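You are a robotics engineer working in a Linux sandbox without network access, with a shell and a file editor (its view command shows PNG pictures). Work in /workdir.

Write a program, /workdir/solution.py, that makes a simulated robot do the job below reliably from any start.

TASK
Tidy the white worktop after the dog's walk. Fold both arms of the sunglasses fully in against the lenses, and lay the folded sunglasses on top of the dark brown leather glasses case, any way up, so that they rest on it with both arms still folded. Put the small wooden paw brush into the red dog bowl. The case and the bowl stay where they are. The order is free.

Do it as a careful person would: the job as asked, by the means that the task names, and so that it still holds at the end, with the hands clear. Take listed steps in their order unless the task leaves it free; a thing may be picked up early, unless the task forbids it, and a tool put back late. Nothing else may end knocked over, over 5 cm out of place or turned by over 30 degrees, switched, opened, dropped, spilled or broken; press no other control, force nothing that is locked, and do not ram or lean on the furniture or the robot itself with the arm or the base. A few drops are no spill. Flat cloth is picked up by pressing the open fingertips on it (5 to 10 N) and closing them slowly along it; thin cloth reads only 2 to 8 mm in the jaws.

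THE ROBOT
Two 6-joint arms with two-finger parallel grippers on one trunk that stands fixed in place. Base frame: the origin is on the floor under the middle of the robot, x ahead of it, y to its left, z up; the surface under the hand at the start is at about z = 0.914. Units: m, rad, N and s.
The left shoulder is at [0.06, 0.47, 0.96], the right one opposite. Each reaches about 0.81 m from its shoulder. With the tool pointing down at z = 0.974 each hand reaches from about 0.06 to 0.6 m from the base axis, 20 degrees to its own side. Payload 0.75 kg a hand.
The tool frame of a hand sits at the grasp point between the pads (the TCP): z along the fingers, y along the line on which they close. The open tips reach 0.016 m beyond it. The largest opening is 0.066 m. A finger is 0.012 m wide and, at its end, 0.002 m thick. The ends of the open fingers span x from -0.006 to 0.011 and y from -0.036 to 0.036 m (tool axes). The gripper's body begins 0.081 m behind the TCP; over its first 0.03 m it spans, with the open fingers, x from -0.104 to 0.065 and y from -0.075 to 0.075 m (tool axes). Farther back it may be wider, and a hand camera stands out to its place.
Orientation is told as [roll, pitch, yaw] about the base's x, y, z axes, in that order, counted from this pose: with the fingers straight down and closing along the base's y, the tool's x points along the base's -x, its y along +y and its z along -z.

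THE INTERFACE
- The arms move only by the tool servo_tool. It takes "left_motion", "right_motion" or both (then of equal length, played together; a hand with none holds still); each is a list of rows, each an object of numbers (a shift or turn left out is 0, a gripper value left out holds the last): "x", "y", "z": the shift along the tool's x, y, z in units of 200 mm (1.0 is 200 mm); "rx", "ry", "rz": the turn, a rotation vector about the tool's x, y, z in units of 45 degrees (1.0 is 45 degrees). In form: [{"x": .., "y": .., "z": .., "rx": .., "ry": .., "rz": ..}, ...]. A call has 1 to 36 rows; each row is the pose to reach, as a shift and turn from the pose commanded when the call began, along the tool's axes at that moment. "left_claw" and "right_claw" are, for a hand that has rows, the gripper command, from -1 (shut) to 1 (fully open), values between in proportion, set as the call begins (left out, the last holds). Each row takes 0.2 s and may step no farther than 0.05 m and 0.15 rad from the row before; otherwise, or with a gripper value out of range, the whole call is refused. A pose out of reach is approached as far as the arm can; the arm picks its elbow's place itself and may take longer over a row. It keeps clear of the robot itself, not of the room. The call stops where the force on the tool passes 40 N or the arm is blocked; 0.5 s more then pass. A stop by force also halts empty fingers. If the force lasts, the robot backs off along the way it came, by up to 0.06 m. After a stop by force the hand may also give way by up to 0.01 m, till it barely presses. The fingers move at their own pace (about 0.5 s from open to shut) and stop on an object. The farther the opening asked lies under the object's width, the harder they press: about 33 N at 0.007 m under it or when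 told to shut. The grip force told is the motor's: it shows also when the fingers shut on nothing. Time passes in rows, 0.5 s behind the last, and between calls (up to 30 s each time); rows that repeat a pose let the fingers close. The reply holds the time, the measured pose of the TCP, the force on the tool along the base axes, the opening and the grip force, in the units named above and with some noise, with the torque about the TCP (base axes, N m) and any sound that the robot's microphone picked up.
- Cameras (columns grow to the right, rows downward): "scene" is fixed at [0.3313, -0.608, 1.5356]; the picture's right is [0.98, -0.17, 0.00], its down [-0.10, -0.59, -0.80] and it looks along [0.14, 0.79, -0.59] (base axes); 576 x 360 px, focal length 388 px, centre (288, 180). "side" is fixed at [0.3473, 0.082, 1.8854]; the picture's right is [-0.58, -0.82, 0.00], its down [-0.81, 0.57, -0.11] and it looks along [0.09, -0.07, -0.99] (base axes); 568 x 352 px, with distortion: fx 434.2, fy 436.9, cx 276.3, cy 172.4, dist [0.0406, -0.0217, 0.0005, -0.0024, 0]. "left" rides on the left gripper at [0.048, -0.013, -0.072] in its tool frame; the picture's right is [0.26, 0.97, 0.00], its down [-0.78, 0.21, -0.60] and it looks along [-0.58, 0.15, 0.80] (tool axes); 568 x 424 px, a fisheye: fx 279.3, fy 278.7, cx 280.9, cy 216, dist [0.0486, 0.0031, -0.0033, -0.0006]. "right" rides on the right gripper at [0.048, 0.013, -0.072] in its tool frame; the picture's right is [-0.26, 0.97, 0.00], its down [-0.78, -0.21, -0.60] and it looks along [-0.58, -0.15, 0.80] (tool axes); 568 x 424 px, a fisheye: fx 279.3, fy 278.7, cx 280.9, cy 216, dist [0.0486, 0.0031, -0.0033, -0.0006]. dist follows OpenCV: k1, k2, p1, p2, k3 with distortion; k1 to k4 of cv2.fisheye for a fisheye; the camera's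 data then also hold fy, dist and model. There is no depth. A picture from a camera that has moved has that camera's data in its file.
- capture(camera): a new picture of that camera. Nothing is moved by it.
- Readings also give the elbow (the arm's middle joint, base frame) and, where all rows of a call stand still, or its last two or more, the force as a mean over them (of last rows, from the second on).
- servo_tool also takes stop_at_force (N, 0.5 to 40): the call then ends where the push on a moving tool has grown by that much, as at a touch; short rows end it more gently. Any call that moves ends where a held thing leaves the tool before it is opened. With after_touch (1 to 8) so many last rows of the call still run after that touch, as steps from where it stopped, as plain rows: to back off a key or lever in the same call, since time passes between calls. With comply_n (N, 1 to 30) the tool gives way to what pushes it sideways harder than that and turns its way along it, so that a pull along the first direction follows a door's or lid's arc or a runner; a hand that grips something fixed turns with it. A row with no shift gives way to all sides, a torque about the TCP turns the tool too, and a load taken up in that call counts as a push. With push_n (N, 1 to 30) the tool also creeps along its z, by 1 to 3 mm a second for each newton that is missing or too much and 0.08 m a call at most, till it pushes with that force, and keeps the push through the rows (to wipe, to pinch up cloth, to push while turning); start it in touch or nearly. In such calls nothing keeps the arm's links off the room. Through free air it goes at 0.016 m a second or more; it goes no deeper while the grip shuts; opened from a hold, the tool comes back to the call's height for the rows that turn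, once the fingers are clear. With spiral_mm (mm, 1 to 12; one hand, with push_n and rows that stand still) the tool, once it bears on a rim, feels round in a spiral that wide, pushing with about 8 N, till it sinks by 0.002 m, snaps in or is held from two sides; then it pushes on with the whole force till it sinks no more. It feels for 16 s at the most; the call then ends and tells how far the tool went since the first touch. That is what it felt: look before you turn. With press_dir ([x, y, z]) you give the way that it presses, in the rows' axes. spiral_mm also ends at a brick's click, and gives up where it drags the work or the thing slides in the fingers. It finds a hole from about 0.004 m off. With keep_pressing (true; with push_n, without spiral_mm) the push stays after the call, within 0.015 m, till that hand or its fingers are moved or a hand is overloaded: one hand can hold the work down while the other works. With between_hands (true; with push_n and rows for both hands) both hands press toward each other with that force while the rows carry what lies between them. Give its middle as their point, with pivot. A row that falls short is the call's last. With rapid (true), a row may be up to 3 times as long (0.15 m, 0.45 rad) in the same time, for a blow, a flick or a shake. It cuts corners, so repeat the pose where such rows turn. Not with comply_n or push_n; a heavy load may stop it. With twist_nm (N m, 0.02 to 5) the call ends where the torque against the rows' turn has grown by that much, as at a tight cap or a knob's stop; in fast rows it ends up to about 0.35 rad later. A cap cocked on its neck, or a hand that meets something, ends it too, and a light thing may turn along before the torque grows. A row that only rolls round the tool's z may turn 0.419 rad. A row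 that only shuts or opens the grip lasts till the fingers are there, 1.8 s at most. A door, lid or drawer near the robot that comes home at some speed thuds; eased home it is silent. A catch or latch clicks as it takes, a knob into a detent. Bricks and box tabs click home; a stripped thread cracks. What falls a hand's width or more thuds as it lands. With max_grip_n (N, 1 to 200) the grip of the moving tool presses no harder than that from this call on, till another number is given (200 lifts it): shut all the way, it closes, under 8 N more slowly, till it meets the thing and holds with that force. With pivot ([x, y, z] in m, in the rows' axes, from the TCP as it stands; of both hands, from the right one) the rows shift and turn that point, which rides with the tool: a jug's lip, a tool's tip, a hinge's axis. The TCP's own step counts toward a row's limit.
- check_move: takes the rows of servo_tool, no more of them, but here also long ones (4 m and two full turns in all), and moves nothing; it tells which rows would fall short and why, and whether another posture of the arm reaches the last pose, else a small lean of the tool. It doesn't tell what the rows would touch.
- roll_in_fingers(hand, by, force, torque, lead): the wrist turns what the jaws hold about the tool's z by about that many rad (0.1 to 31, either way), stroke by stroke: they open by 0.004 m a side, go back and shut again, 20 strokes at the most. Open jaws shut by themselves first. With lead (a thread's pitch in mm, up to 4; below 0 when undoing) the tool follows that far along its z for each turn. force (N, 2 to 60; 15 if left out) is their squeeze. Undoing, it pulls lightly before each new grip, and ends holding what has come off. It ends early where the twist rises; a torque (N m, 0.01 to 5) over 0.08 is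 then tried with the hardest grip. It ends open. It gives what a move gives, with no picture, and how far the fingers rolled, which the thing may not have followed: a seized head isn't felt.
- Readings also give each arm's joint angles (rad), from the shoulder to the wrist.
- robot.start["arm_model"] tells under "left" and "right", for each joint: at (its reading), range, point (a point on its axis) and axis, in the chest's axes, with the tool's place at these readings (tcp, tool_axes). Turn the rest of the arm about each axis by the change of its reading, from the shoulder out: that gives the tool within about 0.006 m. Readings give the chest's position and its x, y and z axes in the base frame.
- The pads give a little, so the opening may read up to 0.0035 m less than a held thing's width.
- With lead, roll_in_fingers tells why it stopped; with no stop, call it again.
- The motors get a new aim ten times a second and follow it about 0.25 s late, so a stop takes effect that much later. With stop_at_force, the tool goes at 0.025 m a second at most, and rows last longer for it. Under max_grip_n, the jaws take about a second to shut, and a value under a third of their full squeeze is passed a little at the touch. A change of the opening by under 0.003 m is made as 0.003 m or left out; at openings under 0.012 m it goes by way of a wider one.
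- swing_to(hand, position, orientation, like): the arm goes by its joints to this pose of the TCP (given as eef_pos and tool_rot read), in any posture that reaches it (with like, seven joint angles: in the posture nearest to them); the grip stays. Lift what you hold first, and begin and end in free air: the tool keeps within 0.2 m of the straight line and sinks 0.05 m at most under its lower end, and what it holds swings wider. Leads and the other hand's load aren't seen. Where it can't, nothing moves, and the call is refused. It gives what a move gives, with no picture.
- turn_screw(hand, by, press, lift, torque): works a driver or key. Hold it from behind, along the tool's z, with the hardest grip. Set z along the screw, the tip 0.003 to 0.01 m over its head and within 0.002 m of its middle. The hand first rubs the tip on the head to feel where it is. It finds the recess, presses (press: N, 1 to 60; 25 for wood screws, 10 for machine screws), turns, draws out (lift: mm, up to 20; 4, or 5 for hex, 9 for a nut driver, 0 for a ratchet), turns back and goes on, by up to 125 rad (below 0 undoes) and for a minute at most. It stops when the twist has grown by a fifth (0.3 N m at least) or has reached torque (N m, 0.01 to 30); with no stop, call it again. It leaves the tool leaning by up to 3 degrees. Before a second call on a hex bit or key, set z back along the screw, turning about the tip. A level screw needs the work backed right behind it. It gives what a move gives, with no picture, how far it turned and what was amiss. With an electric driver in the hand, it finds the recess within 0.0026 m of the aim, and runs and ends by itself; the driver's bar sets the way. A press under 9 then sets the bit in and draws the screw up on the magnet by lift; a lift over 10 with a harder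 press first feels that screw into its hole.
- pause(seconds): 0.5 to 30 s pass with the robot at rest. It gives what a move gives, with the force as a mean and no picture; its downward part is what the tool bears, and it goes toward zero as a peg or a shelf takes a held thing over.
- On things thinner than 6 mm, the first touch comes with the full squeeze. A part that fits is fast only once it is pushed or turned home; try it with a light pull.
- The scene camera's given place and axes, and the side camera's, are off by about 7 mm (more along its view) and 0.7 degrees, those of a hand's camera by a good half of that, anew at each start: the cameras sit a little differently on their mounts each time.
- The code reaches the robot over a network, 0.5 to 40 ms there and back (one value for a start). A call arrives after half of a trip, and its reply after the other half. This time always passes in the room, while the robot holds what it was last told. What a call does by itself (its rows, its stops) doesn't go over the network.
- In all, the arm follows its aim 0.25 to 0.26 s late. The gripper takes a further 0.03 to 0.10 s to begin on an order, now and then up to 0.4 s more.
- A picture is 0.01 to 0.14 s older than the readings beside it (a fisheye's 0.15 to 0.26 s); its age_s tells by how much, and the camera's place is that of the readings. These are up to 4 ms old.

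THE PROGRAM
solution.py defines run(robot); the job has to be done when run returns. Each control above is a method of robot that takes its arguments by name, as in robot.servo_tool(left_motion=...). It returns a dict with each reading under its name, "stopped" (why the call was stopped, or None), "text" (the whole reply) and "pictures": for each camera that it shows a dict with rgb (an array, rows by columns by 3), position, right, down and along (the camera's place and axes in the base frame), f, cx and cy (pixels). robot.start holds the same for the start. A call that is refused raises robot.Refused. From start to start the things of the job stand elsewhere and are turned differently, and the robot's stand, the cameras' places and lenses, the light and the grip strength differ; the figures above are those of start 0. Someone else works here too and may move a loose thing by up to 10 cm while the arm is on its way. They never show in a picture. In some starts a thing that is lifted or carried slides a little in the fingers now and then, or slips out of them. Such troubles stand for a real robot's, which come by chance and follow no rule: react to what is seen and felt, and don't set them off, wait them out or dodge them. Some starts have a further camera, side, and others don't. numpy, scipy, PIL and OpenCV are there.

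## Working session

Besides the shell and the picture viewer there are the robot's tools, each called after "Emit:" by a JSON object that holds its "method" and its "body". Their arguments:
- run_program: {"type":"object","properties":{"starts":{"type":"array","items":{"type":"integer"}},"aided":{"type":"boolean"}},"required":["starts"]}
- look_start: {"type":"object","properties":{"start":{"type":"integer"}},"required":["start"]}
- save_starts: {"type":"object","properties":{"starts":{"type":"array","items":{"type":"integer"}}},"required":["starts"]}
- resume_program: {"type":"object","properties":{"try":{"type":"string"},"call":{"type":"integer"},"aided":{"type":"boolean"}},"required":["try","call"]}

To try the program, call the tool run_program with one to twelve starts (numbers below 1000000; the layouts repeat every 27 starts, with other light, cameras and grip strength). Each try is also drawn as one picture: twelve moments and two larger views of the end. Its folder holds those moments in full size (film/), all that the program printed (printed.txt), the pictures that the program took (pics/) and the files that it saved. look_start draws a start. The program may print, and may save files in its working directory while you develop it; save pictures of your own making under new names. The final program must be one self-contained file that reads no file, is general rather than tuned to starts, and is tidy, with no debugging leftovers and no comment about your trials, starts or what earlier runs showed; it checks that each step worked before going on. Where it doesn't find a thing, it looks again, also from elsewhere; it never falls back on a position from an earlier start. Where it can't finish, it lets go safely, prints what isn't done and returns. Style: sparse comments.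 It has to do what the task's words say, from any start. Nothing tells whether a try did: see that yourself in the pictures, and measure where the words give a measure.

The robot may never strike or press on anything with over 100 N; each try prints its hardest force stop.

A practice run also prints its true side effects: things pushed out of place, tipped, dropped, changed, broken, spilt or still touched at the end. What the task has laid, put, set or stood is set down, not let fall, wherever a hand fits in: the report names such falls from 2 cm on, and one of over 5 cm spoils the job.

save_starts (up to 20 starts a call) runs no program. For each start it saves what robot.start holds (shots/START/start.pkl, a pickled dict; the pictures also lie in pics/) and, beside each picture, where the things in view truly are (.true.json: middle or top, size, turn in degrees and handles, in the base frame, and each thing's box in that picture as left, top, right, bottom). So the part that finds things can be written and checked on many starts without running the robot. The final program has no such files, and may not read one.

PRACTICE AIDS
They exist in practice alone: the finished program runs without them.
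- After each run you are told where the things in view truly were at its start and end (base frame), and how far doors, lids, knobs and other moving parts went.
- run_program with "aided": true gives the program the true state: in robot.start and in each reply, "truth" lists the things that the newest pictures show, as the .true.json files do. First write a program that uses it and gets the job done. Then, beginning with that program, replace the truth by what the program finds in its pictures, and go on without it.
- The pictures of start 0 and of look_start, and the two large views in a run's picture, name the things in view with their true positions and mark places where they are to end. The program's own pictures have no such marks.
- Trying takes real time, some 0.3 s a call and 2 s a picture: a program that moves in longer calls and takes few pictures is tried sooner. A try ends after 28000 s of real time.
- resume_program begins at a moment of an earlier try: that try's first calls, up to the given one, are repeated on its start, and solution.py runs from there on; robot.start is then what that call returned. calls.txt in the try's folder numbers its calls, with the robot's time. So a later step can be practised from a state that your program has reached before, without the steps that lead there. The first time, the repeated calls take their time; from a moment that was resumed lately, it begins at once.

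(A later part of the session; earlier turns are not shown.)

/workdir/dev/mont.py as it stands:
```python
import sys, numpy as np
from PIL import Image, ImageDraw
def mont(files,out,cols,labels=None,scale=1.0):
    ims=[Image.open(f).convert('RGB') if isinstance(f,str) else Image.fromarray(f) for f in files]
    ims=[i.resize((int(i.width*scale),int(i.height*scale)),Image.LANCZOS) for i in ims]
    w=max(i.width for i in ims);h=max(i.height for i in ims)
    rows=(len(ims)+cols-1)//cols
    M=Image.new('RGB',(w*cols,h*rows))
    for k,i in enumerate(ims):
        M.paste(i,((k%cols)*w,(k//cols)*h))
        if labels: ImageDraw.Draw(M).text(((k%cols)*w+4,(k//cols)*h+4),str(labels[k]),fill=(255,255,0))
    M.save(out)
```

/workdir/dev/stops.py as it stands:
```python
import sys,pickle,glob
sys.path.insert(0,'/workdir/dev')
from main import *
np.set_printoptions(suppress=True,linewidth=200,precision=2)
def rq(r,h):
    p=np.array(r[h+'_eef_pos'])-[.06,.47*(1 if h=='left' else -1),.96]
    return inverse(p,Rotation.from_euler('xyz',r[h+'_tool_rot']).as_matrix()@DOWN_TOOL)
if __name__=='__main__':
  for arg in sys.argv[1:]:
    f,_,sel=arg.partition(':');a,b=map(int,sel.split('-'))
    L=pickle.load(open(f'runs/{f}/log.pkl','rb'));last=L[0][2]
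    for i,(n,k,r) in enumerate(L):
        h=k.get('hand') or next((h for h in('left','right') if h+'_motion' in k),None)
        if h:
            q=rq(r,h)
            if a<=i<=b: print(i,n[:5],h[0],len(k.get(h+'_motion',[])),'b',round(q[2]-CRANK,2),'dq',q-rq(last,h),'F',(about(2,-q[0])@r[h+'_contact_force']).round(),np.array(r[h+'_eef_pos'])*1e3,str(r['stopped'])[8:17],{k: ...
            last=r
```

Emit:
{"method": "run_program", "body": {"starts": [33,41,30,36,42,51], "aided": true}}

```text
start 33: the program ran to its end; ended at 483 s after 263 calls; force stops 0; side effects: none; picture: runs/024_start33/film.png
truly, at the start (base frame, m): left sunglasses arm middle [0.48, -0.009, 0.997], turned to 0.0 degrees (shut 0.0, open 87.0); right sunglasses arm middle [0.484, -0.15, 0.997], turned to 0.0 degrees (shut 0.0, open 87.0); pair of sunglasses middle [0.48, -0.079, 0.917], turned -88.0 degrees; leather glasses case middle [0.362, 0.086, 0.93], turned 56.0 degrees; paw brush middle [0.474, 0.057, 0.931], turned -91.0 degrees; dog food bowl middle [0.56, 0.233, 0.941], turned -88.0 degrees; jar clasp middle [0.709, 0.123, 1.08], turned to 0.0 degrees (shut 0.0, open 75.0); snap hook middle [0.662, 0.101, 0.931], turned -120.0 degrees
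truly, at the end (base frame, m): left sunglasses arm middle [0.335, 0.076, 0.958], turned to 87.0 degrees (shut 0.0, open 87.0); right sunglasses arm middle [0.335, 0.075, 0.965], turned to 81.8 degrees (shut 0.0, open 87.0); pair of sunglasses middle [0.335, 0.076, 0.95], turned -115.0 degrees; leather glasses case middle [0.337, 0.082, 0.93], turned 65.0 degrees; paw brush middle [0.566, 0.245, 0.941], turned -28.0 degrees; dog food bowl middle [0.57, 0.241, 0.941], turned -88.0 degrees; right drawer middle [0.579, -0.477, 0.741], slid to 0.0 (shut 0.0, open 0.42)
truly, parts that move: left sunglasses arm turns from 0 (shut) to 87 (open) degrees: 0 at the start, 0 to 87 on the way, 87 at the end; right sunglasses arm turns from 0 (shut) to 87 (open) degrees: 0 at the start, 0 to 81.9 on the way, 81.8 at the end; jar clasp turns from 0 (shut) to 75 (open) degrees: 0 at the start, 0 to 0 on the way, 0 at the end; right drawer slides from 0 (shut) to 420 (open) mm: 0 at the start, 0 to 0 on the way, 0 at the end; left drawer slides from 0 (shut) to 420 (open) mm: 0 at the start, 0 to 0 on the way, 0 at the end; crate bolt slides from 0 (shut) to 43 (open) mm: 0 at the start, 0 to 0 on the way, 0 at the end
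Setback: DROP 9/28 1.0 [0.412, 0.101, 0.931] -120.0 180 l87.0 r81.8 
Setback: no clear view of the paw brush
Setback: lost sight of the paw brush
Setback: lost sight of the paw brush
Setback: DROP 14/25 0.99 [0.473, 0.179, 0.931] -59.0 180 l87.0 r81.8 
Setback: lost sight of the paw brush
Setback: DROP 11/22 1.018 [0.472, 0.156, 0.931] -28.0 180 l87.0 r81.8 
calls 263 sim 483.2 real 503

start 41: the program ran to its end; ended at 387 s after 227 calls; force stops 3, the hardest at 54 N; side effects: none; picture: runs/024_start41/film.png
truly, at the start (base frame, m): left sunglasses arm middle [0.512, -0.051, 0.997], turned to 0.0 degrees (shut 0.0, open 87.0); right sunglasses arm middle [0.519, -0.192, 0.997], turned to 0.0 degrees (shut 0.0, open 87.0); pair of sunglasses middle [0.513, -0.121, 0.917], turned -87.0 degrees; leather glasses case middle [0.395, 0.077, 0.93], turned -5.0 degrees; paw brush middle [0.581, 0.012, 0.931], turned 101.0 degrees; dog food bowl middle [0.486, 0.259, 0.941], turned 10.0 degrees
truly, at the end (base frame, m): left sunglasses arm middle [0.389, 0.076, 0.958], turned to 87.0 degrees (shut 0.0, open 87.0); right sunglasses arm middle [0.389, 0.076, 0.965], turned to 81.8 degrees (shut 0.0, open 87.0); pair of sunglasses middle [0.389, 0.077, 0.95], turned 175.0 degrees; leather glasses case middle [0.395, 0.076, 0.93], turned -5.0 degrees; paw brush middle [0.487, 0.254, 0.941], turned -45.0 degrees; dog food bowl middle [0.485, 0.259, 0.941], turned 10.0 degrees
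truly, parts that move: left sunglasses arm turns from 0 (shut) to 87 (open) degrees: 0 at the start, 0 to 87 on the way, 87 at the end; right sunglasses arm turns from 0 (shut) to 87 (open) degrees: 0 at the start, 0 to 81.8 on the way, 81.8 at the end; left drawer slides from 0 (shut) to 420 (open) mm: 0 at the start, 0 to 0 on the way, 0 at the end; jar clasp turns from 0 (shut) to 75 (open) degrees: 0 at the start, 0 to 0 on the way, 0 at the end; crate bolt slides from 0 (shut) to 43 (open) mm: 0 at the start, 0 to 0 on the way, 0 at the end; right drawer slides from 0 (shut) to 420 (open) mm: 0 at the start, 0 to 0 on the way, 0 at the end
Setback: lost sight of the sunglasses
Setback: DROP 13/27 1.011 [0.568, 0.143, 0.931] 60.0 0 l87.0 r81.8 
Setback: DROP 13/28 1.023 [0.622, 0.193, 0.932] 44.0 90 l87.0 r81.8 
Setback: DROP 12/34 1.03 [0.625, 0.28, 0.931] -98.0 180 l87.0 r81.8 
   !! 176 stopped in row 1 (left hand): the force on the tool passed its limit a {}
   !! 202 stopped in row 5 (right hand): the force on the tool passed its limit  {}
   !! 204 stopped in row 3 (right hand): the force on the tool passed its limit  {}
calls 227 sim 386.6 real 549

start 30: the program ran to its end; ended at 290 s after 156 calls; force stops 0; side effects: none; picture: runs/024_start30/film.png
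truly, at the start (base frame, m): left sunglasses arm middle [0.454, 0.068, 0.997], turned to 0.0 degrees (shut 0.0, open 87.0); right sunglasses arm middle [0.447, -0.073, 0.997], turned to 0.0 degrees (shut 0.0, open 87.0); pair of sunglasses middle [0.448, -0.002, 0.917], turned -93.0 degrees; leather glasses case middle [0.367, 0.234, 0.93], turned 99.0 degrees; paw brush middle [0.525, 0.123, 0.931], turned -92.0 degrees; dog food bowl middle [0.552, 0.303, 0.941], turned -93.0 degrees; jar clasp middle [0.692, 0.182, 1.08], turned to 0.0 degrees (shut 0.0, open 75.0); snap hook middle [0.644, 0.164, 0.931], turned -125.0 degrees; treat jar lid middle [0.722, 0.209, 1.131], turned to -0.0 degrees (shut 0.0, open 150.0); dog biscuit middle [0.704, 0.214, 1.021], turned -42.0 degrees; dog biscuit middle [0.699, 0.226, 0.998], turned 80.0 degrees; dog biscuit middle [0.706, 0.253, 0.991], turned -132.0 degrees; dotted dog lead middle [0.661, 0.046, 0.93], its own corners [[0.627, 0.126, 0.915], [0.662, 0.0, 0.915], [0.662, 0.0, 0.945], [0.627, 0.126, 0.945]], 19% lying open; dog biscuit middle [0.696, 0.246, 0.959], turned -111.0 degrees; dog biscuit middle [0.712, 0.227, 0.979], turned 159.0 degrees; dog biscuit middle [0.706, 0.209, 0.958], turned 63.0 degrees
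truly, at the end (base frame, m): left sunglasses arm middle [0.37, 0.227, 0.958], turned to 87.0 degrees (shut 0.0, open 87.0); right sunglasses arm middle [0.37, 0.227, 0.965], turned to 81.8 degrees (shut 0.0, open 87.0); pair of sunglasses middle [0.369, 0.227, 0.95], turned -81.0 degrees; leather glasses case middle [0.367, 0.234, 0.93], turned 99.0 degrees; paw brush middle [0.548, 0.304, 0.942], turned 30.0 degrees; dog food bowl middle [0.549, 0.299, 0.941], turned -92.0 degrees; right drawer middle [0.517, -0.407, 0.741], slid to 0.0 (shut 0.0, open 0.42)
truly, parts that move: left sunglasses arm turns from 0 (shut) to 87 (open) degrees: 0 at the start, 0 to 87 on the way, 87 at the end; right sunglasses arm turns from 0 (shut) to 87 (open) degrees: 0 at the start, 0 to 82 on the way, 81.8 at the end; jar clasp turns from 0 (shut) to 75 (open) degrees: 0 at the start, 0 to 0 on the way, 0 at the end; treat jar lid turns from 0 (shut) to 150 (open) degrees: -0 at the start, -0 to -0 on the way, -0 at the end; right drawer slides from 0 (shut) to 420 (open) mm: 0 at the start, 0 to 0 on the way, 0 at the end; left drawer slides from 0 (shut) to 420 (open) mm: 0 at the start, 0 to 0 on the way, 0 at the end
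Setback: DROP 11/28 1.004 [0.528, 0.174, 0.931] -54.0 0 l87.0 r81.8 
Setback: DROP 9/20 1.0 [0.535, 0.254, 0.984] -44.0 87 l87.0 r81.8 
calls 156 sim 289.3 real 295

start 36: the program ran to its end; ended at 424 s after 233 calls; force stops 0; side effects: paw brush was dropped, not set down; paw brush was let fall 6 cm into its place; picture: runs/024_start36/film.png
truly, at the start (base frame, m): left sunglasses arm middle [0.43, 0.057, 0.997], turned to 0.0 degrees (shut 0.0, open 87.0); right sunglasses arm middle [0.424, -0.084, 0.997], turned to 0.0 degrees (shut 0.0, open 87.0); pair of sunglasses middle [0.425, -0.014, 0.917], turned -92.0 degrees; leather glasses case middle [0.321, 0.115, 0.93], turned -84.0 degrees; paw brush middle [0.514, 0.162, 0.931], turned 60.0 degrees; dog food bowl middle [0.477, 0.356, 0.941], turned 159.0 degrees; jar clasp middle [0.667, 0.172, 1.08], turned to 0.0 degrees (shut 0.0, open 75.0); snap hook middle [0.62, 0.153, 0.931], turned -124.0 degrees; treat jar lid middle [0.697, 0.199, 1.131], turned to -0.0 degrees (shut 0.0, open 150.0); dog biscuit middle [0.679, 0.204, 1.021], turned -41.0 degrees; dog biscuit middle [0.675, 0.216, 0.998], turned 80.0 degrees; dog biscuit middle [0.681, 0.242, 0.991], turned -131.0 degrees; dog biscuit middle [0.671, 0.236, 0.959], turned -111.0 degrees; brass post box middle [0.699, -0.617, 1.093], turned -145.0 degrees; dog biscuit middle [0.687, 0.216, 0.979], turned 159.0 degrees; dog biscuit middle [0.681, 0.199, 0.958], turned 63.0 degrees
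truly, at the end (base frame, m): left sunglasses arm middle [0.322, 0.125, 0.958], turned to 87.0 degrees (shut 0.0, open 87.0); right sunglasses arm middle [0.322, 0.125, 0.965], turned to 81.8 degrees (shut 0.0, open 87.0); pair of sunglasses middle [0.321, 0.125, 0.95], turned -84.0 degrees; leather glasses case middle [0.322, 0.118, 0.93], turned -84.0 degrees; paw brush middle [0.47, 0.251, 0.959], turned 166.0 degrees; dog food bowl middle [0.477, 0.358, 0.941], turned 158.0 degrees; right drawer middle [0.496, -0.418, 0.741], slid to 0.0 (shut 0.0, open 0.42)
truly, parts that move: left sunglasses arm turns from 0 (shut) to 87 (open) degrees: 0 at the start, 0 to 87 on the way, 87 at the end; right sunglasses arm turns from 0 (shut) to 87 (open) degrees: 0 at the start, 0 to 81.9 on the way, 81.8 at the end; jar clasp turns from 0 (shut) to 75 (open) degrees: 0 at the start, 0 to 0 on the way, 0 at the end; treat jar lid turns from 0 (shut) to 150 (open) degrees: -0 at the start, -0 to -0 on the way, -0 at the end; right drawer slides from 0 (shut) to 420 (open) mm: 0 at the start, 0 to 0 on the way, 0 at the end; left drawer slides from 0 (shut) to 420 (open) mm: 0 at the start, 0 to 0 on the way, 0 at the end
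Setback: DROP 14/34 1.015 [0.504, 0.223, 0.932] 61.0 90 l87.0 r81.8 
Setback: DROP 11/22 1.014 [0.47, 0.251, 0.959] 165.0 71 l87.0 r81.8 
Setback: no clear view of the paw brush
Setback: no clear view of the paw brush
Setback: no clear view of the paw brush
Setback: no clear view of the paw brush
Setback: no clear view of the paw brush
Setback: no clear view of the paw brush
Setback: no clear view of the paw brush
Setback: no clear view of the paw brush
Not done: putting the brush into the bowl
calls 233 sim 423.9 real 440

start 42: the program ran to its end; ended at 332 s after 181 calls; force stops 0; side effects: none; picture: runs/024_start42/film.png
truly, at the start (base frame, m): left sunglasses arm middle [0.44, 0.074, 0.997], turned to 0.0 degrees (shut 0.0, open 87.0); right sunglasses arm middle [0.439, -0.067, 0.997], turned to 0.0 degrees (shut 0.0, open 87.0); pair of sunglasses middle [0.437, 0.004, 0.917], turned -90.0 degrees; leather glasses case middle [0.331, 0.103, 0.93], turned -70.0 degrees; paw brush middle [0.52, 0.146, 0.931], turned -75.0 degrees; dog food bowl middle [0.403, 0.371, 0.941], turned -24.0 degrees; jar clasp middle [0.674, 0.197, 1.08], turned to 0.0 degrees (shut 0.0, open 75.0); snap hook middle [0.627, 0.177, 0.931], turned -123.0 degrees; treat jar lid middle [0.703, 0.224, 1.131], turned to -0.0 degrees (shut 0.0, open 150.0); dog biscuit middle [0.685, 0.229, 1.021], turned -40.0 degrees; dog biscuit middle [0.68, 0.241, 0.998], turned 82.0 degrees; dog biscuit middle [0.685, 0.268, 0.991], turned -129.0 degrees; dog biscuit middle [0.676, 0.261, 0.959], turned -109.0 degrees; dotted dog lead middle [0.648, 0.06, 0.93], its own corners [[0.611, 0.138, 0.915], [0.652, 0.014, 0.915], [0.651, 0.014, 0.945], [0.611, 0.138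, 0.945]], 19% lying open; dog biscuit middle [0.693, 0.242, 0.979], turned 161.0 degrees; dog biscuit middle [0.687, 0.224, 0.958], turned 65.0 degrees
truly, at the end (base frame, m): left sunglasses arm middle [0.33, 0.116, 0.958], turned to 87.0 degrees (shut 0.0, open 87.0); right sunglasses arm middle [0.33, 0.115, 0.965], turned to 81.8 degrees (shut 0.0, open 87.0); pair of sunglasses middle [0.329, 0.115, 0.95], turned -70.0 degrees; leather glasses case middle [0.332, 0.108, 0.93], turned -69.0 degrees; paw brush middle [0.403, 0.373, 0.941], turned -176.0 degrees; dog food bowl middle [0.403, 0.371, 0.941], turned -24.0 degrees; right drawer middle [0.521, -0.398, 0.741], slid to 0.0 (shut 0.0, open 0.42)
truly, parts that move: left sunglasses arm turns from 0 (shut) to 87 (open) degrees: 0 at the start, 0 to 87 on the way, 87 at the end; right sunglasses arm turns from 0 (shut) to 87 (open) degrees: 0 at the start, 0 to 81.8 on the way, 81.8 at the end; jar clasp turns from 0 (shut) to 75 (open) degrees: 0 at the start, 0 to 0 on the way, 0 at the end; treat jar lid turns from 0 (shut) to 150 (open) degrees: -0 at the start, -0 to -0 on the way, -0 at the end; right drawer slides from 0 (shut) to 420 (open) mm: 0 at the start, 0 to 0 on the way, 0 at the end; left drawer slides from 0 (shut) to 420 (open) mm: 0 at the start, 0 to 0 on the way, 0 at the end
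Setback: DROP 8/28 1.005 [0.505, 0.178, 0.931] -64.0 0 l87.0 r81.8 
Setback: DROP 14/27 1.004 [0.558, 0.235, 0.931] 180.0 180 l87.0 r81.8 
Setback: lost sight of the paw brush
Setback: DROP 17/43 1.002 [0.51, 0.297, 0.931] -131.0 180 l87.0 r81.8 
calls 181 sim 332.1 real 341

start 51: the program ran to its end; ended at 304 s after 168 calls; force stops 0; side effects: none; picture: runs/024_start51/film.png
truly, at the start (base frame, m): left sunglasses arm middle [0.412, 0.083, 0.997], turned to 0.0 degrees (shut 0.0, open 87.0); right sunglasses arm middle [0.416, -0.058, 0.997], turned to 0.0 degrees (shut 0.0, open 87.0); pair of sunglasses middle [0.412, 0.013, 0.917], turned -89.0 degrees; leather glasses case middle [0.262, 0.155, 0.93], turned 90.0 degrees; paw brush middle [0.487, 0.175, 0.931], turned 1.0 degrees; dog food bowl middle [0.435, 0.385, 0.941], turned 75.0 degrees; jar clasp middle [0.642, 0.214, 1.08], turned to 0.0 degrees (shut 0.0, open 75.0); snap hook middle [0.595, 0.192, 0.931], turned -121.0 degrees; treat jar lid middle [0.67, 0.242, 1.131], turned to -0.0 degrees (shut 0.0, open 150.0); dog biscuit middle [0.652, 0.246, 1.021], turned -38.0 degrees; dog biscuit middle [0.646, 0.258, 0.998], turned 84.0 degrees; dog biscuit middle [0.651, 0.285, 0.991], turned -127.0 degrees; dog biscuit middle [0.642, 0.278, 0.959], turned -107.0 degrees; dog biscuit middle [0.659, 0.259, 0.979], turned 163.0 degrees; dotted dog lead middle [0.621, 0.076, 0.93], its own corners [[0.581, 0.153, 0.915], [0.625, 0.03, 0.915], [0.625, 0.03, 0.945], [0.581, 0.153, 0.945]], 19% lying open; dog biscuit middle [0.654, 0.242, 0.958], turned 67.0 degrees
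truly, at the end (base frame, m): left sunglasses arm middle [0.263, 0.148, 0.958], turned to 87.0 degrees (shut 0.0, open 87.0); right sunglasses arm middle [0.263, 0.147, 0.965], turned to 81.8 degrees (shut 0.0, open 87.0); pair of sunglasses middle [0.262, 0.148, 0.95], turned -90.0 degrees; leather glasses case middle [0.262, 0.155, 0.93], turned 90.0 degrees; paw brush middle [0.429, 0.377, 0.942], turned -1.0 degrees; dog food bowl middle [0.435, 0.385, 0.941], turned 75.0 degrees; right drawer middle [0.509, -0.386, 0.741], slid to 0.0 (shut 0.0, open 0.42); dog biscuit middle [0.653, 0.31, 0.951], turned -30.0 degrees; dog biscuit middle [0.642, 0.278, 0.959], turned -107.0 degrees; dog biscuit middle [0.651, 0.285, 0.991], turned -127.0 degrees; dog biscuit middle [0.667, 0.331, 0.942], turned 23.0 degrees; dog biscuit middle [0.643, 0.275, 0.937], turned -81.0 degrees; dog biscuit middle [0.646, 0.258, 0.998], turned 84.0 degrees
truly, parts that move: left sunglasses arm turns from 0 (shut) to 87 (open) degrees: 0 at the start, 0 to 87 on the way, 87 at the end; right sunglasses arm turns from 0 (shut) to 87 (open) degrees: 0 at the start, 0 to 81.8 on the way, 81.8 at the end; jar clasp turns from 0 (shut) to 75 (open) degrees: 0 at the start, 0 to 0 on the way, 0 at the end; treat jar lid turns from 0 (shut) to 150 (open) degrees: -0 at the start, -0 to -0 on the way, -0 at the end; right drawer slides from 0 (shut) to 420 (open) mm: 0 at the start, 0 to 0 on the way, 0 at the end; left drawer slides from 0 (shut) to 420 (open) mm: 0 at the start, 0 to 0 on the way, 0 at the end; crate bolt slides from 0 (shut) to 43 (open) mm: 0 at the start, 0 to 0 on the way, 0 at the end
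Setback: DROP 11/28 1.007 [0.468, 0.234, 0.931] -4.0 0 l87.0 r81.8 
Setback: DROP 11/20 1.009 [0.454, 0.32, 0.986] -16.0 0 l87.0 r81.8 
Setback: no clear view of the paw brush
Setback: DROP 9/28 1.016 [0.411, 0.192, 0.932] 26.0 90 l87.0 r81.8 
calls 168 sim 303.8 real 341
```

```bash
cd /workdir && grep -n -E "look|Setback|TRANSFER|PICK|plan|grip" runs/024_start33/full.txt | sed -n 14,110p | cut -c1-150
```

```text
34:  29 look left | bowl | paw b [475  61 914] y90 t0 | missed []
36:  31 look left | bowl | paw b [475  61 914] y90 t0 | missed []
37:  plan [inf 0.1] left grasp [-1.  0. 31.] [[-0.0, -1.0, -0.0], [-0.3, 0.0, -0.96]] 
38:31 PICK left paw brush 
40:  33 look left | sungl [482 -75 913] y1 t1 f[87. 82.] [0. 0.] | paw b [475  61 914] y90 t0 | missed ['glasses case']
42:  35 look left | paw b [475  61 914] y90 t0 | missed ['sunglasses', 'glasses case']
47:  42 look left | paw b [475  61 914] y90 t0 | missed ['sunglasses', 'glasses case']
48:  43 grip (0.0,) 0.0348 32.3
50:  45 look left | paw b [475  61 930] y89 t0 | missed ['sunglasses', 'glasses case']
52:Setback: DROP 9/28 1.0 [0.412, 0.101, 0.931] -120.0 180 l87.0 r81.8 
54:  49 grip (0.0,) 0.0 26.0
56:49 TRANSFER paw brush dog bowl
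58:  51 grip (0.066,) 0.0659 0.1
59:  52 look left | bowl | sungl [482 -74 913] y1 t1 f[87. 82.] [0. 0.] | missed ['glasses case', 'paw brush']
60:  53 look scene | bowl | sungl [482 -74 913] y1 t1 f[87. 82.] [0. 0.] | case | missed ['paw brush']
61:  54 look side | bowl | sungl [482 -74 913] y1 t1 f[87. 82.] [0. 0.] | missed ['paw brush']
63:  56 look left | sungl [482 -75 913] y1 t1 f[87. 82.] [0. 0.] | missed ['glasses case', 'paw brush']
64:  57 look scene | bowl | sungl [482 -74 913] y1 t1 f[87. 82.] [0. 0.] | case | missed ['paw brush']
65:  58 look side | bowl | sungl [482 -74 913] y1 t1 f[87. 82.] [0. 0.] | case | missed ['paw brush']
67:  60 look left |  | missed ['paw brush']
68:  61 look scene | bowl | sungl [482 -74 913] y1 t1 f[87. 82.] [0. 0.] | case | missed ['paw brush']
69:  62 look side | bowl | sungl [482 -74 913] y1 t1 f[87. 82.] [0. 0.] | case | missed ['paw brush']
70:Setback: no clear view of the paw brush
75:  64 look scene | bowl | sungl [482 -74 913] y1 t0 f[87. 82.] [0. 0.] | case | missed ['paw brush']
76:  65 look side | bowl | sungl [482 -74 913] y1 t1 f[87. 82.] [0. 0.] | case | paw b [413 108 914] y58 t0 | missed []
78:65 TRANSFER paw brush dog bowl
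79:  plan [inf 7.2 7.2 7.4] right grasp [-15. -13.  36.] [[0.0, 0.91, 0.41], [0.56, 0.34, -0.75]] RELAY
81:  67 look right | case | paw b [413 106 948] y59 t180 | missed []
82:  plan [inf 6.9 6.7 7.1] right grasp [-15.  13.  -2.] [[0.0, -0.91, -0.41], [0.56, -0.34, 0.75]] RELAY
83:67 PICK right paw brush 
85:  69 look right | paw b [413 106 948] y60 t180 | missed []
87:  71 look right | paw b [413 106 948] y60 t180 | missed []
91:  75 look right |  | missed ['paw brush']
92:Setback: lost sight of the paw brush
96:76 TRANSFER paw brush dog bowl
98:  78 look right | sungl [482 -74 913] y1 t1 f[87. 82.] [1. 0.] | paw b [413 106 948] y60 t179 | missed []
99:  plan [inf 6.5 7.3 6.7] left grasp [-11.  13.  -2.] [[-0.0, 0.91, 0.41], [-0.56, -0.34, 0.75]] 
102:  81 look left | bowl | missed []
104:  83 look left | bowl | case | paw b [413 106 948] y60 t179 | missed ['sunglasses']
105:  plan [inf 6.5 7.3 6.7] left grasp [-11.  13.  -2.] [[-0.0, 0.91, 0.41], [-0.56, -0.34, 0.75]] 
106:83 PICK left paw brush 
108:  85 look left | case | paw b [413 105 949] y60 t180 | missed ['sunglasses']
110:  87 look left | paw b [413 105 949] y60 t180 | missed ['sunglasses', 'glasses case']
114:  90 look left |  | missed ['sunglasses', 'glasses case', 'paw brush']
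115:Setback: lost sight of the paw brush
119:91 TRANSFER paw brush dog bowl
121:  93 look left | bowl | case | paw b [413 105 949] y60 t180 | missed ['sunglasses']
122:  plan [inf 6.9 7.2 7.3] left grasp [26.  4. -1.] [[0.47, 0.78, 0.41], [-0.34, -0.27, 0.9]] 
124:  95 look left | bowl | missed ['sunglasses']
126:  97 look left | bowl | case | paw b [413 105 949] y60 t180 | missed ['sunglasses']
127:  plan [inf 6.9 7.2 7.3] left grasp [26.  4. -1.] [[0.47, 0.78, 0.41], [-0.34, -0.27, 0.9]] 
128:97 PICK left paw brush 
130:  99 look left | sungl [482 -74 914] y1 t1 f[87. 82.] [0. 0.] | paw b [413 105 949] y60 t180 | missed ['glasses case']
132:  101 look left | sungl [482 -74 914] y1 t1 f[87. 82.] [0. 0.] | paw b [413 105 949] y60 t180 | missed ['glasses case']
136:  108 look left | paw b [413 105 949] y60 t180 | missed ['glasses case']
137:  109 grip (0.0,) 0.027 32.5
139:  111 look left | sungl [482 -74 914] y1 t1 f[87. 82.] [0. 0.] | missed ['glasses case']
141:Setback: DROP 14/25 0.99 [0.473, 0.179, 0.931] -59.0 180 l87.0 r81.8 
143:  115 grip (0.0,) 0.0 25.7
145:115 TRANSFER paw brush dog bowl
147:  117 grip (0.066,) 0.0659 0.1
148:  118 look left | bowl | sungl [482 -74 914] y1 t1 f[87. 82.] [0. 0.] | paw b [472 189 913] y121 t0 | missed ['glasses case']
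150:  120 look left | bowl | missed ['glasses case', 'paw brush']
151:  121 look scene | bowl | sungl [482 -74 914] y2 t1 f[87. 82.] [0. 0.] | case | paw b [473 186 912] y121 t0 | missed []
152:  122 look side | bowl | sungl [482 -74 914] y2 t1 f[87. 82.] [0. 0.] | case | missed ['paw brush']
154:  124 look left | bowl | paw b [470 178 913] y121 t0 | missed []
155:  plan [inf 2.1] left grasp [-14.  11.  31.] [[-0.0, -0.99, 0.14], [-0.3, -0.13, -0.95]] 
157:  126 look left | bowl | missed ['paw brush']
159:  128 look left | bowl | missed ['paw brush']
160:  129 look scene | bowl | sungl [482 -74 914] y2 t1 f[87. 82.] [0. 0.] | case | paw b [471 177 913] y121 t0 | missed []
161:  130 look side | bowl | sungl [482 -74 914] y2 t1 f[87. 82.] [0. 0.] | case | missed ['paw brush']
163:  132 look left | bowl | paw b [471 179 912] y121 t0 | missed []
164:  plan [inf 2.3] left grasp [-14.  11.  31.] [[-0.0, -0.99, 0.14], [-0.3, -0.13, -0.95]] 
165:132 PICK left paw brush 
167:  134 look left | bowl | case | missed ['paw brush']
168:Setback: lost sight of the paw brush
171:134 TRANSFER paw brush dog bowl
173:  136 look left | bowl | missed ['paw brush']
174:  137 look scene | bowl | sungl [482 -73 914] y2 t1 f[87. 82.] [0. 0.] | case | paw b [472 179 912] y120 t0 | missed []
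175:  138 look side | bowl | sungl [482 -73 914] y2 t1 f[87. 82.] [0. 0.] | case | missed ['paw brush']
177:  140 look left | bowl | paw b [472 180 912] y120 t0 | missed []
178:  plan [inf 2.8] left grasp [-17.  12.  33.] [[-0.0, -0.96, 0.28], [0.15, -0.27, -0.95]] 
180:  142 look left | bowl | missed ['paw brush']
182:  144 look left | bowl | paw b [472 182 910] y121 t0 | missed []
183:  plan [ inf  3.1 40.4  3. ] left grasp [-30.  11.  31.] [[-0.0, -0.99, 0.14], [0.15, -0.14, -0.98]] RELAY
184:144 PICK left paw brush 
186:  146 look left | bowl | paw b [472 183 910] y121 t0 | missed []
188:  148 look left | bowl | paw b [472 183 910] y121 t0 | missed []
193:  153 look left | paw b [472 183 910] y121 t0 | missed []
200:  159 look left | paw b [472 183 910] y121 t0 | missed []
206:  164 look left | paw b [472 183 910] y121 t0 | missed []
207:  165 grip (0.0,) 0.0354 32.6
209:  167 look left | paw b [463 183 924] y121 t8 | missed []
212:  169 look left | paw b [453 180 933] y121 t2 | missed []
215:  173 look left | paw b [452 182 924] y121 t1 | missed []
217:  175 grip (0.052,) 0.0524 0.0
220:  178 grip (0.066,) 0.0659 0.0
```

```bash
cd /workdir && cat dev/vm.py && python3 dev/vm.py 024_start33:52,54,56,67,71,75,87,90,118,120,124,134
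```

```text
import sys,glob,os
sys.path.insert(0,'/workdir/dev')
from mont import mont
F=[]
for arg in sys.argv[1:]:
    d,_,sel=arg.partition(':');fs=sorted(glob.glob(f'/workdir/runs/{d}/v*.jpg'))
    num=lambda f:int(os.path.basename(f)[1:4])
    if sel:
        keep=set()
        for x in sel.split(','):
            a,_,b=x.partition('-');keep|=set(range(int(a),int(b or a)+1))
        fs=[f for f in fs if num(f) in keep]
    F+=fs
mont(F,'/workdir/dev/a.png',min(3,len(F)) if len(F)<10 else 4,[f[14:] for f in F],1 if len(F)<10 else .75)
```

View /workdir/dev/a.png

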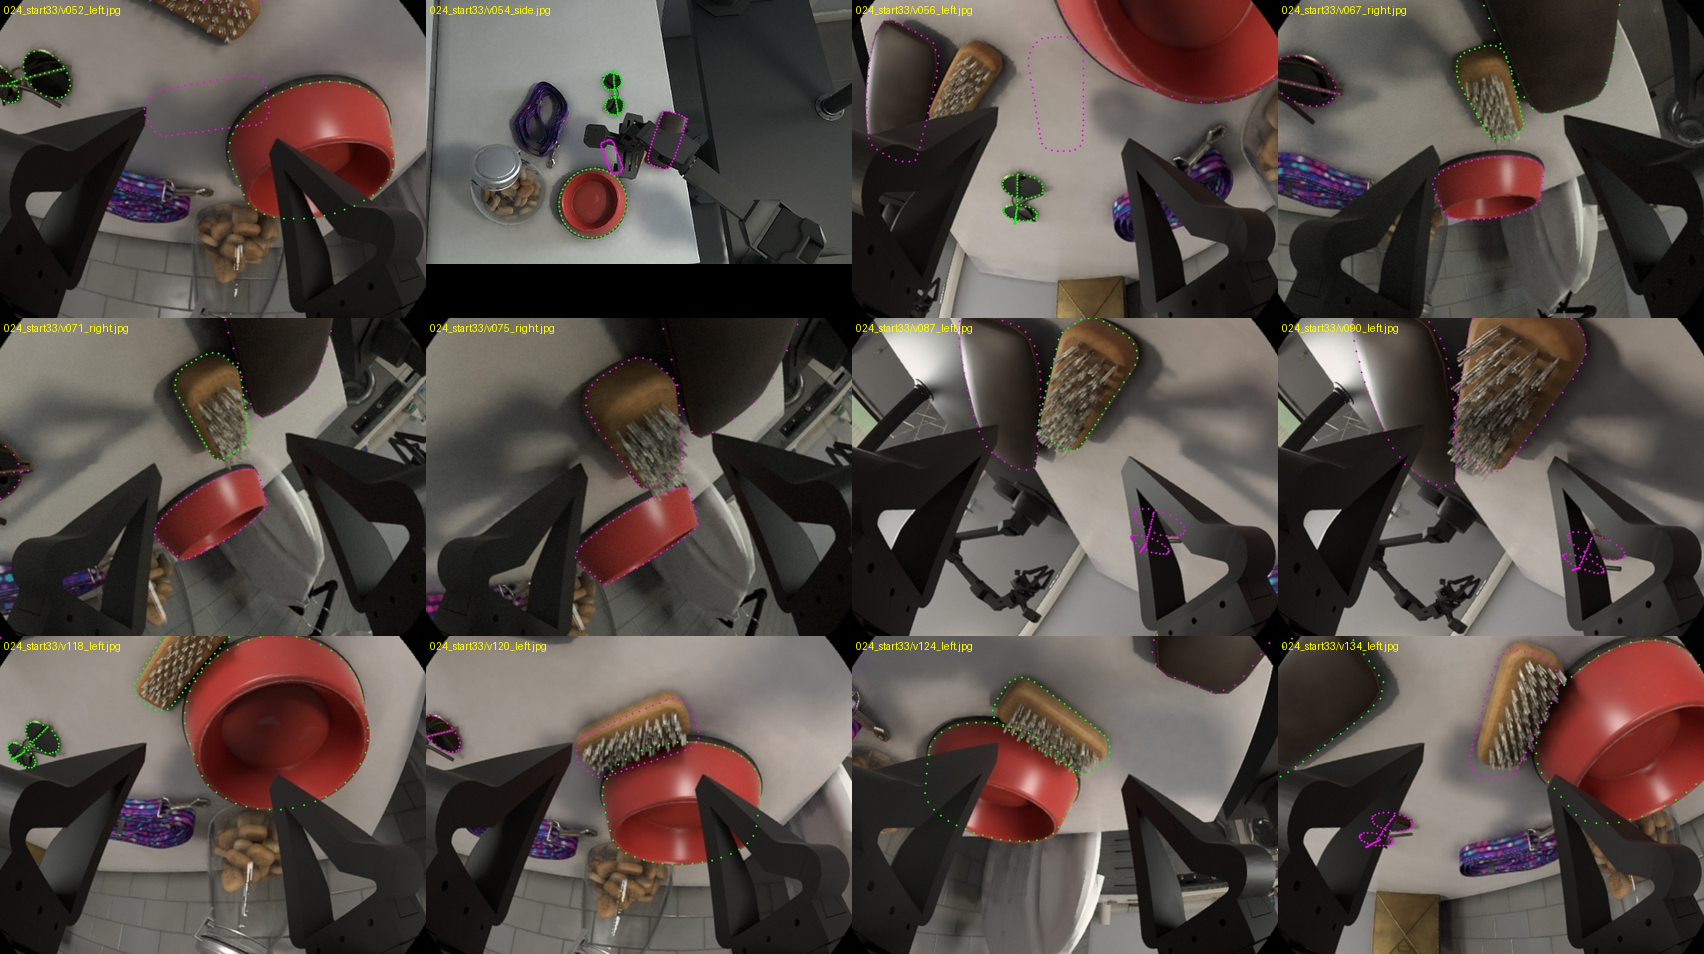

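```bash
cd /workdir && grep -n -E "look|Setback" runs/024_start36/full.txt | sed -n 28,50p | cut -c1-130; ls runs/024_start36/v*.jpg | sed -n 28,45p | tr '\n' ' '; python3 dev/stops.py 024_start41:173-177 024_start41:200-205 2>&1 | cut -c1-220
```

```text
97:  87 look scene | bowl | sungl [418 -11 914] y-2 t1 f[87. 82.] [0. 0.] | case | paw b [503 289 932] y96 t90 | missed []
98:  88 look side | sungl [418 -11 914] y-2 t1 f[87. 82.] [0. 0.] | case | missed ['paw brush']
100:  90 look left | bowl | missed ['paw brush']
101:  91 look scene | bowl | sungl [418 -11 914] y-2 t1 f[87. 82.] [0. 0.] | case | paw b [503 288 932] y96 t90 | missed []
102:  92 look side | sungl [418 -11 914] y-2 t1 f[87. 82.] [0. 0.] | case | missed ['paw brush']
104:  94 look left | bowl | missed ['paw brush']
105:  95 look scene | bowl | sungl [418 -11 914] y-2 t1 f[87. 82.] [0. 0.] | case | paw b [503 288 932] y96 t90 | missed []
106:  96 look side | bowl | sungl [418 -11 914] y-2 t1 f[87. 82.] [0. 0.] | case | missed ['paw brush']
107:Setback: no clear view of the paw brush
112:  98 look scene | bowl | sungl [418 -11 914] y-2 t1 f[87. 82.] [0. 0.] | case | paw b [503 288 932] y96 t90 | missed []
113:  99 look side | bowl | sungl [418 -11 914] y-2 t1 f[87. 82.] [0. 0.] | case | missed ['paw brush']
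117:  101 look left | bowl | missed ['paw brush']
118:  102 look scene | bowl | sungl [418 -11 914] y-2 t1 f[87. 82.] [0. 0.] | case | paw b [504 288 932] y96 t90 | missed []
119:  103 look side | sungl [418 -11 914] y-2 t1 f[87. 82.] [0. 0.] | case | missed ['paw brush']
121:  105 look left | bowl | missed ['paw brush']
122:  106 look scene | bowl | sungl [418 -11 914] y-2 t1 f[87. 82.] [0. 0.] | case | paw b [504 288 932] y96 t90 | missed []
123:  107 look side | bowl | sungl [418 -11 914] y-2 t1 f[87. 82.] [0. 0.] | case | missed ['paw brush']
125:  109 look left | bowl | missed ['paw brush']
126:  110 look scene | bowl | sungl [418 -11 914] y-2 t1 f[87. 82.] [0. 0.] | case | paw b [504 288 932] y96 t90 | missed []
127:  111 look side | sungl [418 -11 914] y-2 t1 f[87. 82.] [0. 0.] | case | missed ['paw brush']
128:Setback: no clear view of the paw brush
133:  113 look scene | bowl | sungl [418 -11 914] y-2 t1 f[87. 82.] [0. 0.] | case | paw b [504 288 932] y96 t90 | missed []
134:  114 look side | bowl | sungl [419 -11 914] y-2 t1 f[87. 82.] [0. 0.] | case | missed ['paw brush']
runs/024_start36/v090_left.jpg runs/024_start36/v091_scene.jpg runs/024_start36/v092_side.jpg runs/024_start36/v094_left.jpg runs/024_start36/v095_scene.jpg runs/024_start36/v096_side.jpg runs/024_start36/v098_scene.jpg runs/024_start36/v099_side.jpg runs/024_start36/v101_left.jpg runs/024_start36/v102_scene.jpg runs/024_start36/v103_side.jpg runs/024_start36/v105_left.jpg runs/024_start36/v106_scene.jpg runs/024_start36/v107_side.jpg runs/024_start36/v109_left.jpg runs/024_start36/v110_scene.jpg runs/024_start36/v111_side.jpg runs/024_start36/v113_scene.jpg 173 servo l 4 b 0.65 dq [ 0.   -0.01  0.01 -0.   -0.01 -0.  ] F [ 5.  7. 31.] [625.6 297.3 934.4]  {}
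174 servo l 3 b 0.65 dq [0. 0. 0. 0. 0. 0.] F [ 4.  7. 31.] [625.6 297.3 934.4]  {}
176 servo l 4 b 0.65 dq [-0.   -0.    0.   -0.01 -0.01  0.  ] F [ 6. -1.  2.] [627.2 295.5 934.5] in row 1  {}
177 swing l 0 b 0.65 dq [-0.    0.   -0.    0.    0.01 -0.  ] F [-17.  -1.  -7.] [626.3 295.5 934.6]  {}
200 servo r 9 b 0.37 dq [ 0.04  0.01  0.08 -0.02 -0.1  -0.01] F [-9. -1.  2.] [ 522.7 -128.4  953.3]  {}
202 servo r 5 b 0.41 dq [ 0.01 -0.01  0.03  0.   -0.03 -0.01] F [-16.   0.  -4.] [ 520.6 -122.8  947.4] in row 5  {}
203 swing r 0 b 0.4 dq [ 0.    0.   -0.01 -0.    0.01  0.  ] F [-12.  -0.  -6.] [ 520.2 -122.9  947.4]  {}
204 servo r 5 b 0.43 dq [ 0.   -0.02  0.03 -0.   -0.02 -0.01] F [-28.  -0.  -7.] [ 518.5 -122.8  948.5] in row 3  {}
205 swing r 0 b 0.42 dq [ 0.    0.   -0.01  0.    0.01  0.  ] F [-24.  -1.  -7.] [ 518.5 -122.7  951.8]  {}
```

```bash
cd /workdir && python3 dev/vm.py 024_start36:90,91,94,101 024_start41:168-182; grep -n -A22 "^1[56][0-9] PICK" runs/024_start41/full.txt | tail -26 | cut -c1-150;  python3 dev/stops.py 024_start41:163-173 | cut -c1-160
```

```text
163 servo l 9 b 0.61 dq [-0.01  0.02  0.01 -0.   -0.05  0.02] F [19.  4. 19.] [626.9 293.4 934.8]  {}
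164 servo l 4 b 0.62 dq [-0.   -0.01  0.01  0.   -0.01 -0.  ] F [-8.  3. 17.] [626.9 293.6 934.8]  {}
165 servo l 3 b 0.62 dq [0. 0. 0. 0. 0. 0.] F [-8.  4. 17.] [626.9 293.6 934.8]  {}
167 servo l 10 b 0.57 dq [ 0.   -0.03 -0.05 -0.    0.07 -0.02] F [-4. -0. -9.] [623.7 296.4 969.2]  {}
168 servo l 2 b 0.58 dq [ 0.   -0.    0.    0.   -0.01  0.01] F [35.  0.  6.] [625.9 296.5 970.2]  {}
169 servo l 2 b 0.62 dq [ 0.   -0.01  0.04 -0.   -0.03  0.01] F [33.  0.  5.] [624.9 298.6 961.6]  {}
170 servo l 2 b 0.62 dq [-0.    0.   -0.   -0.    0.01  0.  ] F [-11.   0.  -9.] [624.1 298.3 961.9]  {}
171 servo l 2 b 0.62 dq [-0.  0. -0.  0.  0. -0.] F [19.  0.  1.] [623.8 297.  962.2]  {}
172 servo l 10 b 0.64 dq [ 0.    0.04  0.02  0.   -0.03 -0.  ] F [ 7.  6. 26.] [625.5 297.1 934.4]  {}
173 servo l 4 b 0.65 dq [ 0.   -0.01  0.01 -0.   -0.01 -0.  ] F [ 5.  7. 31.] [625.6 297.3 934.4]  {}
```

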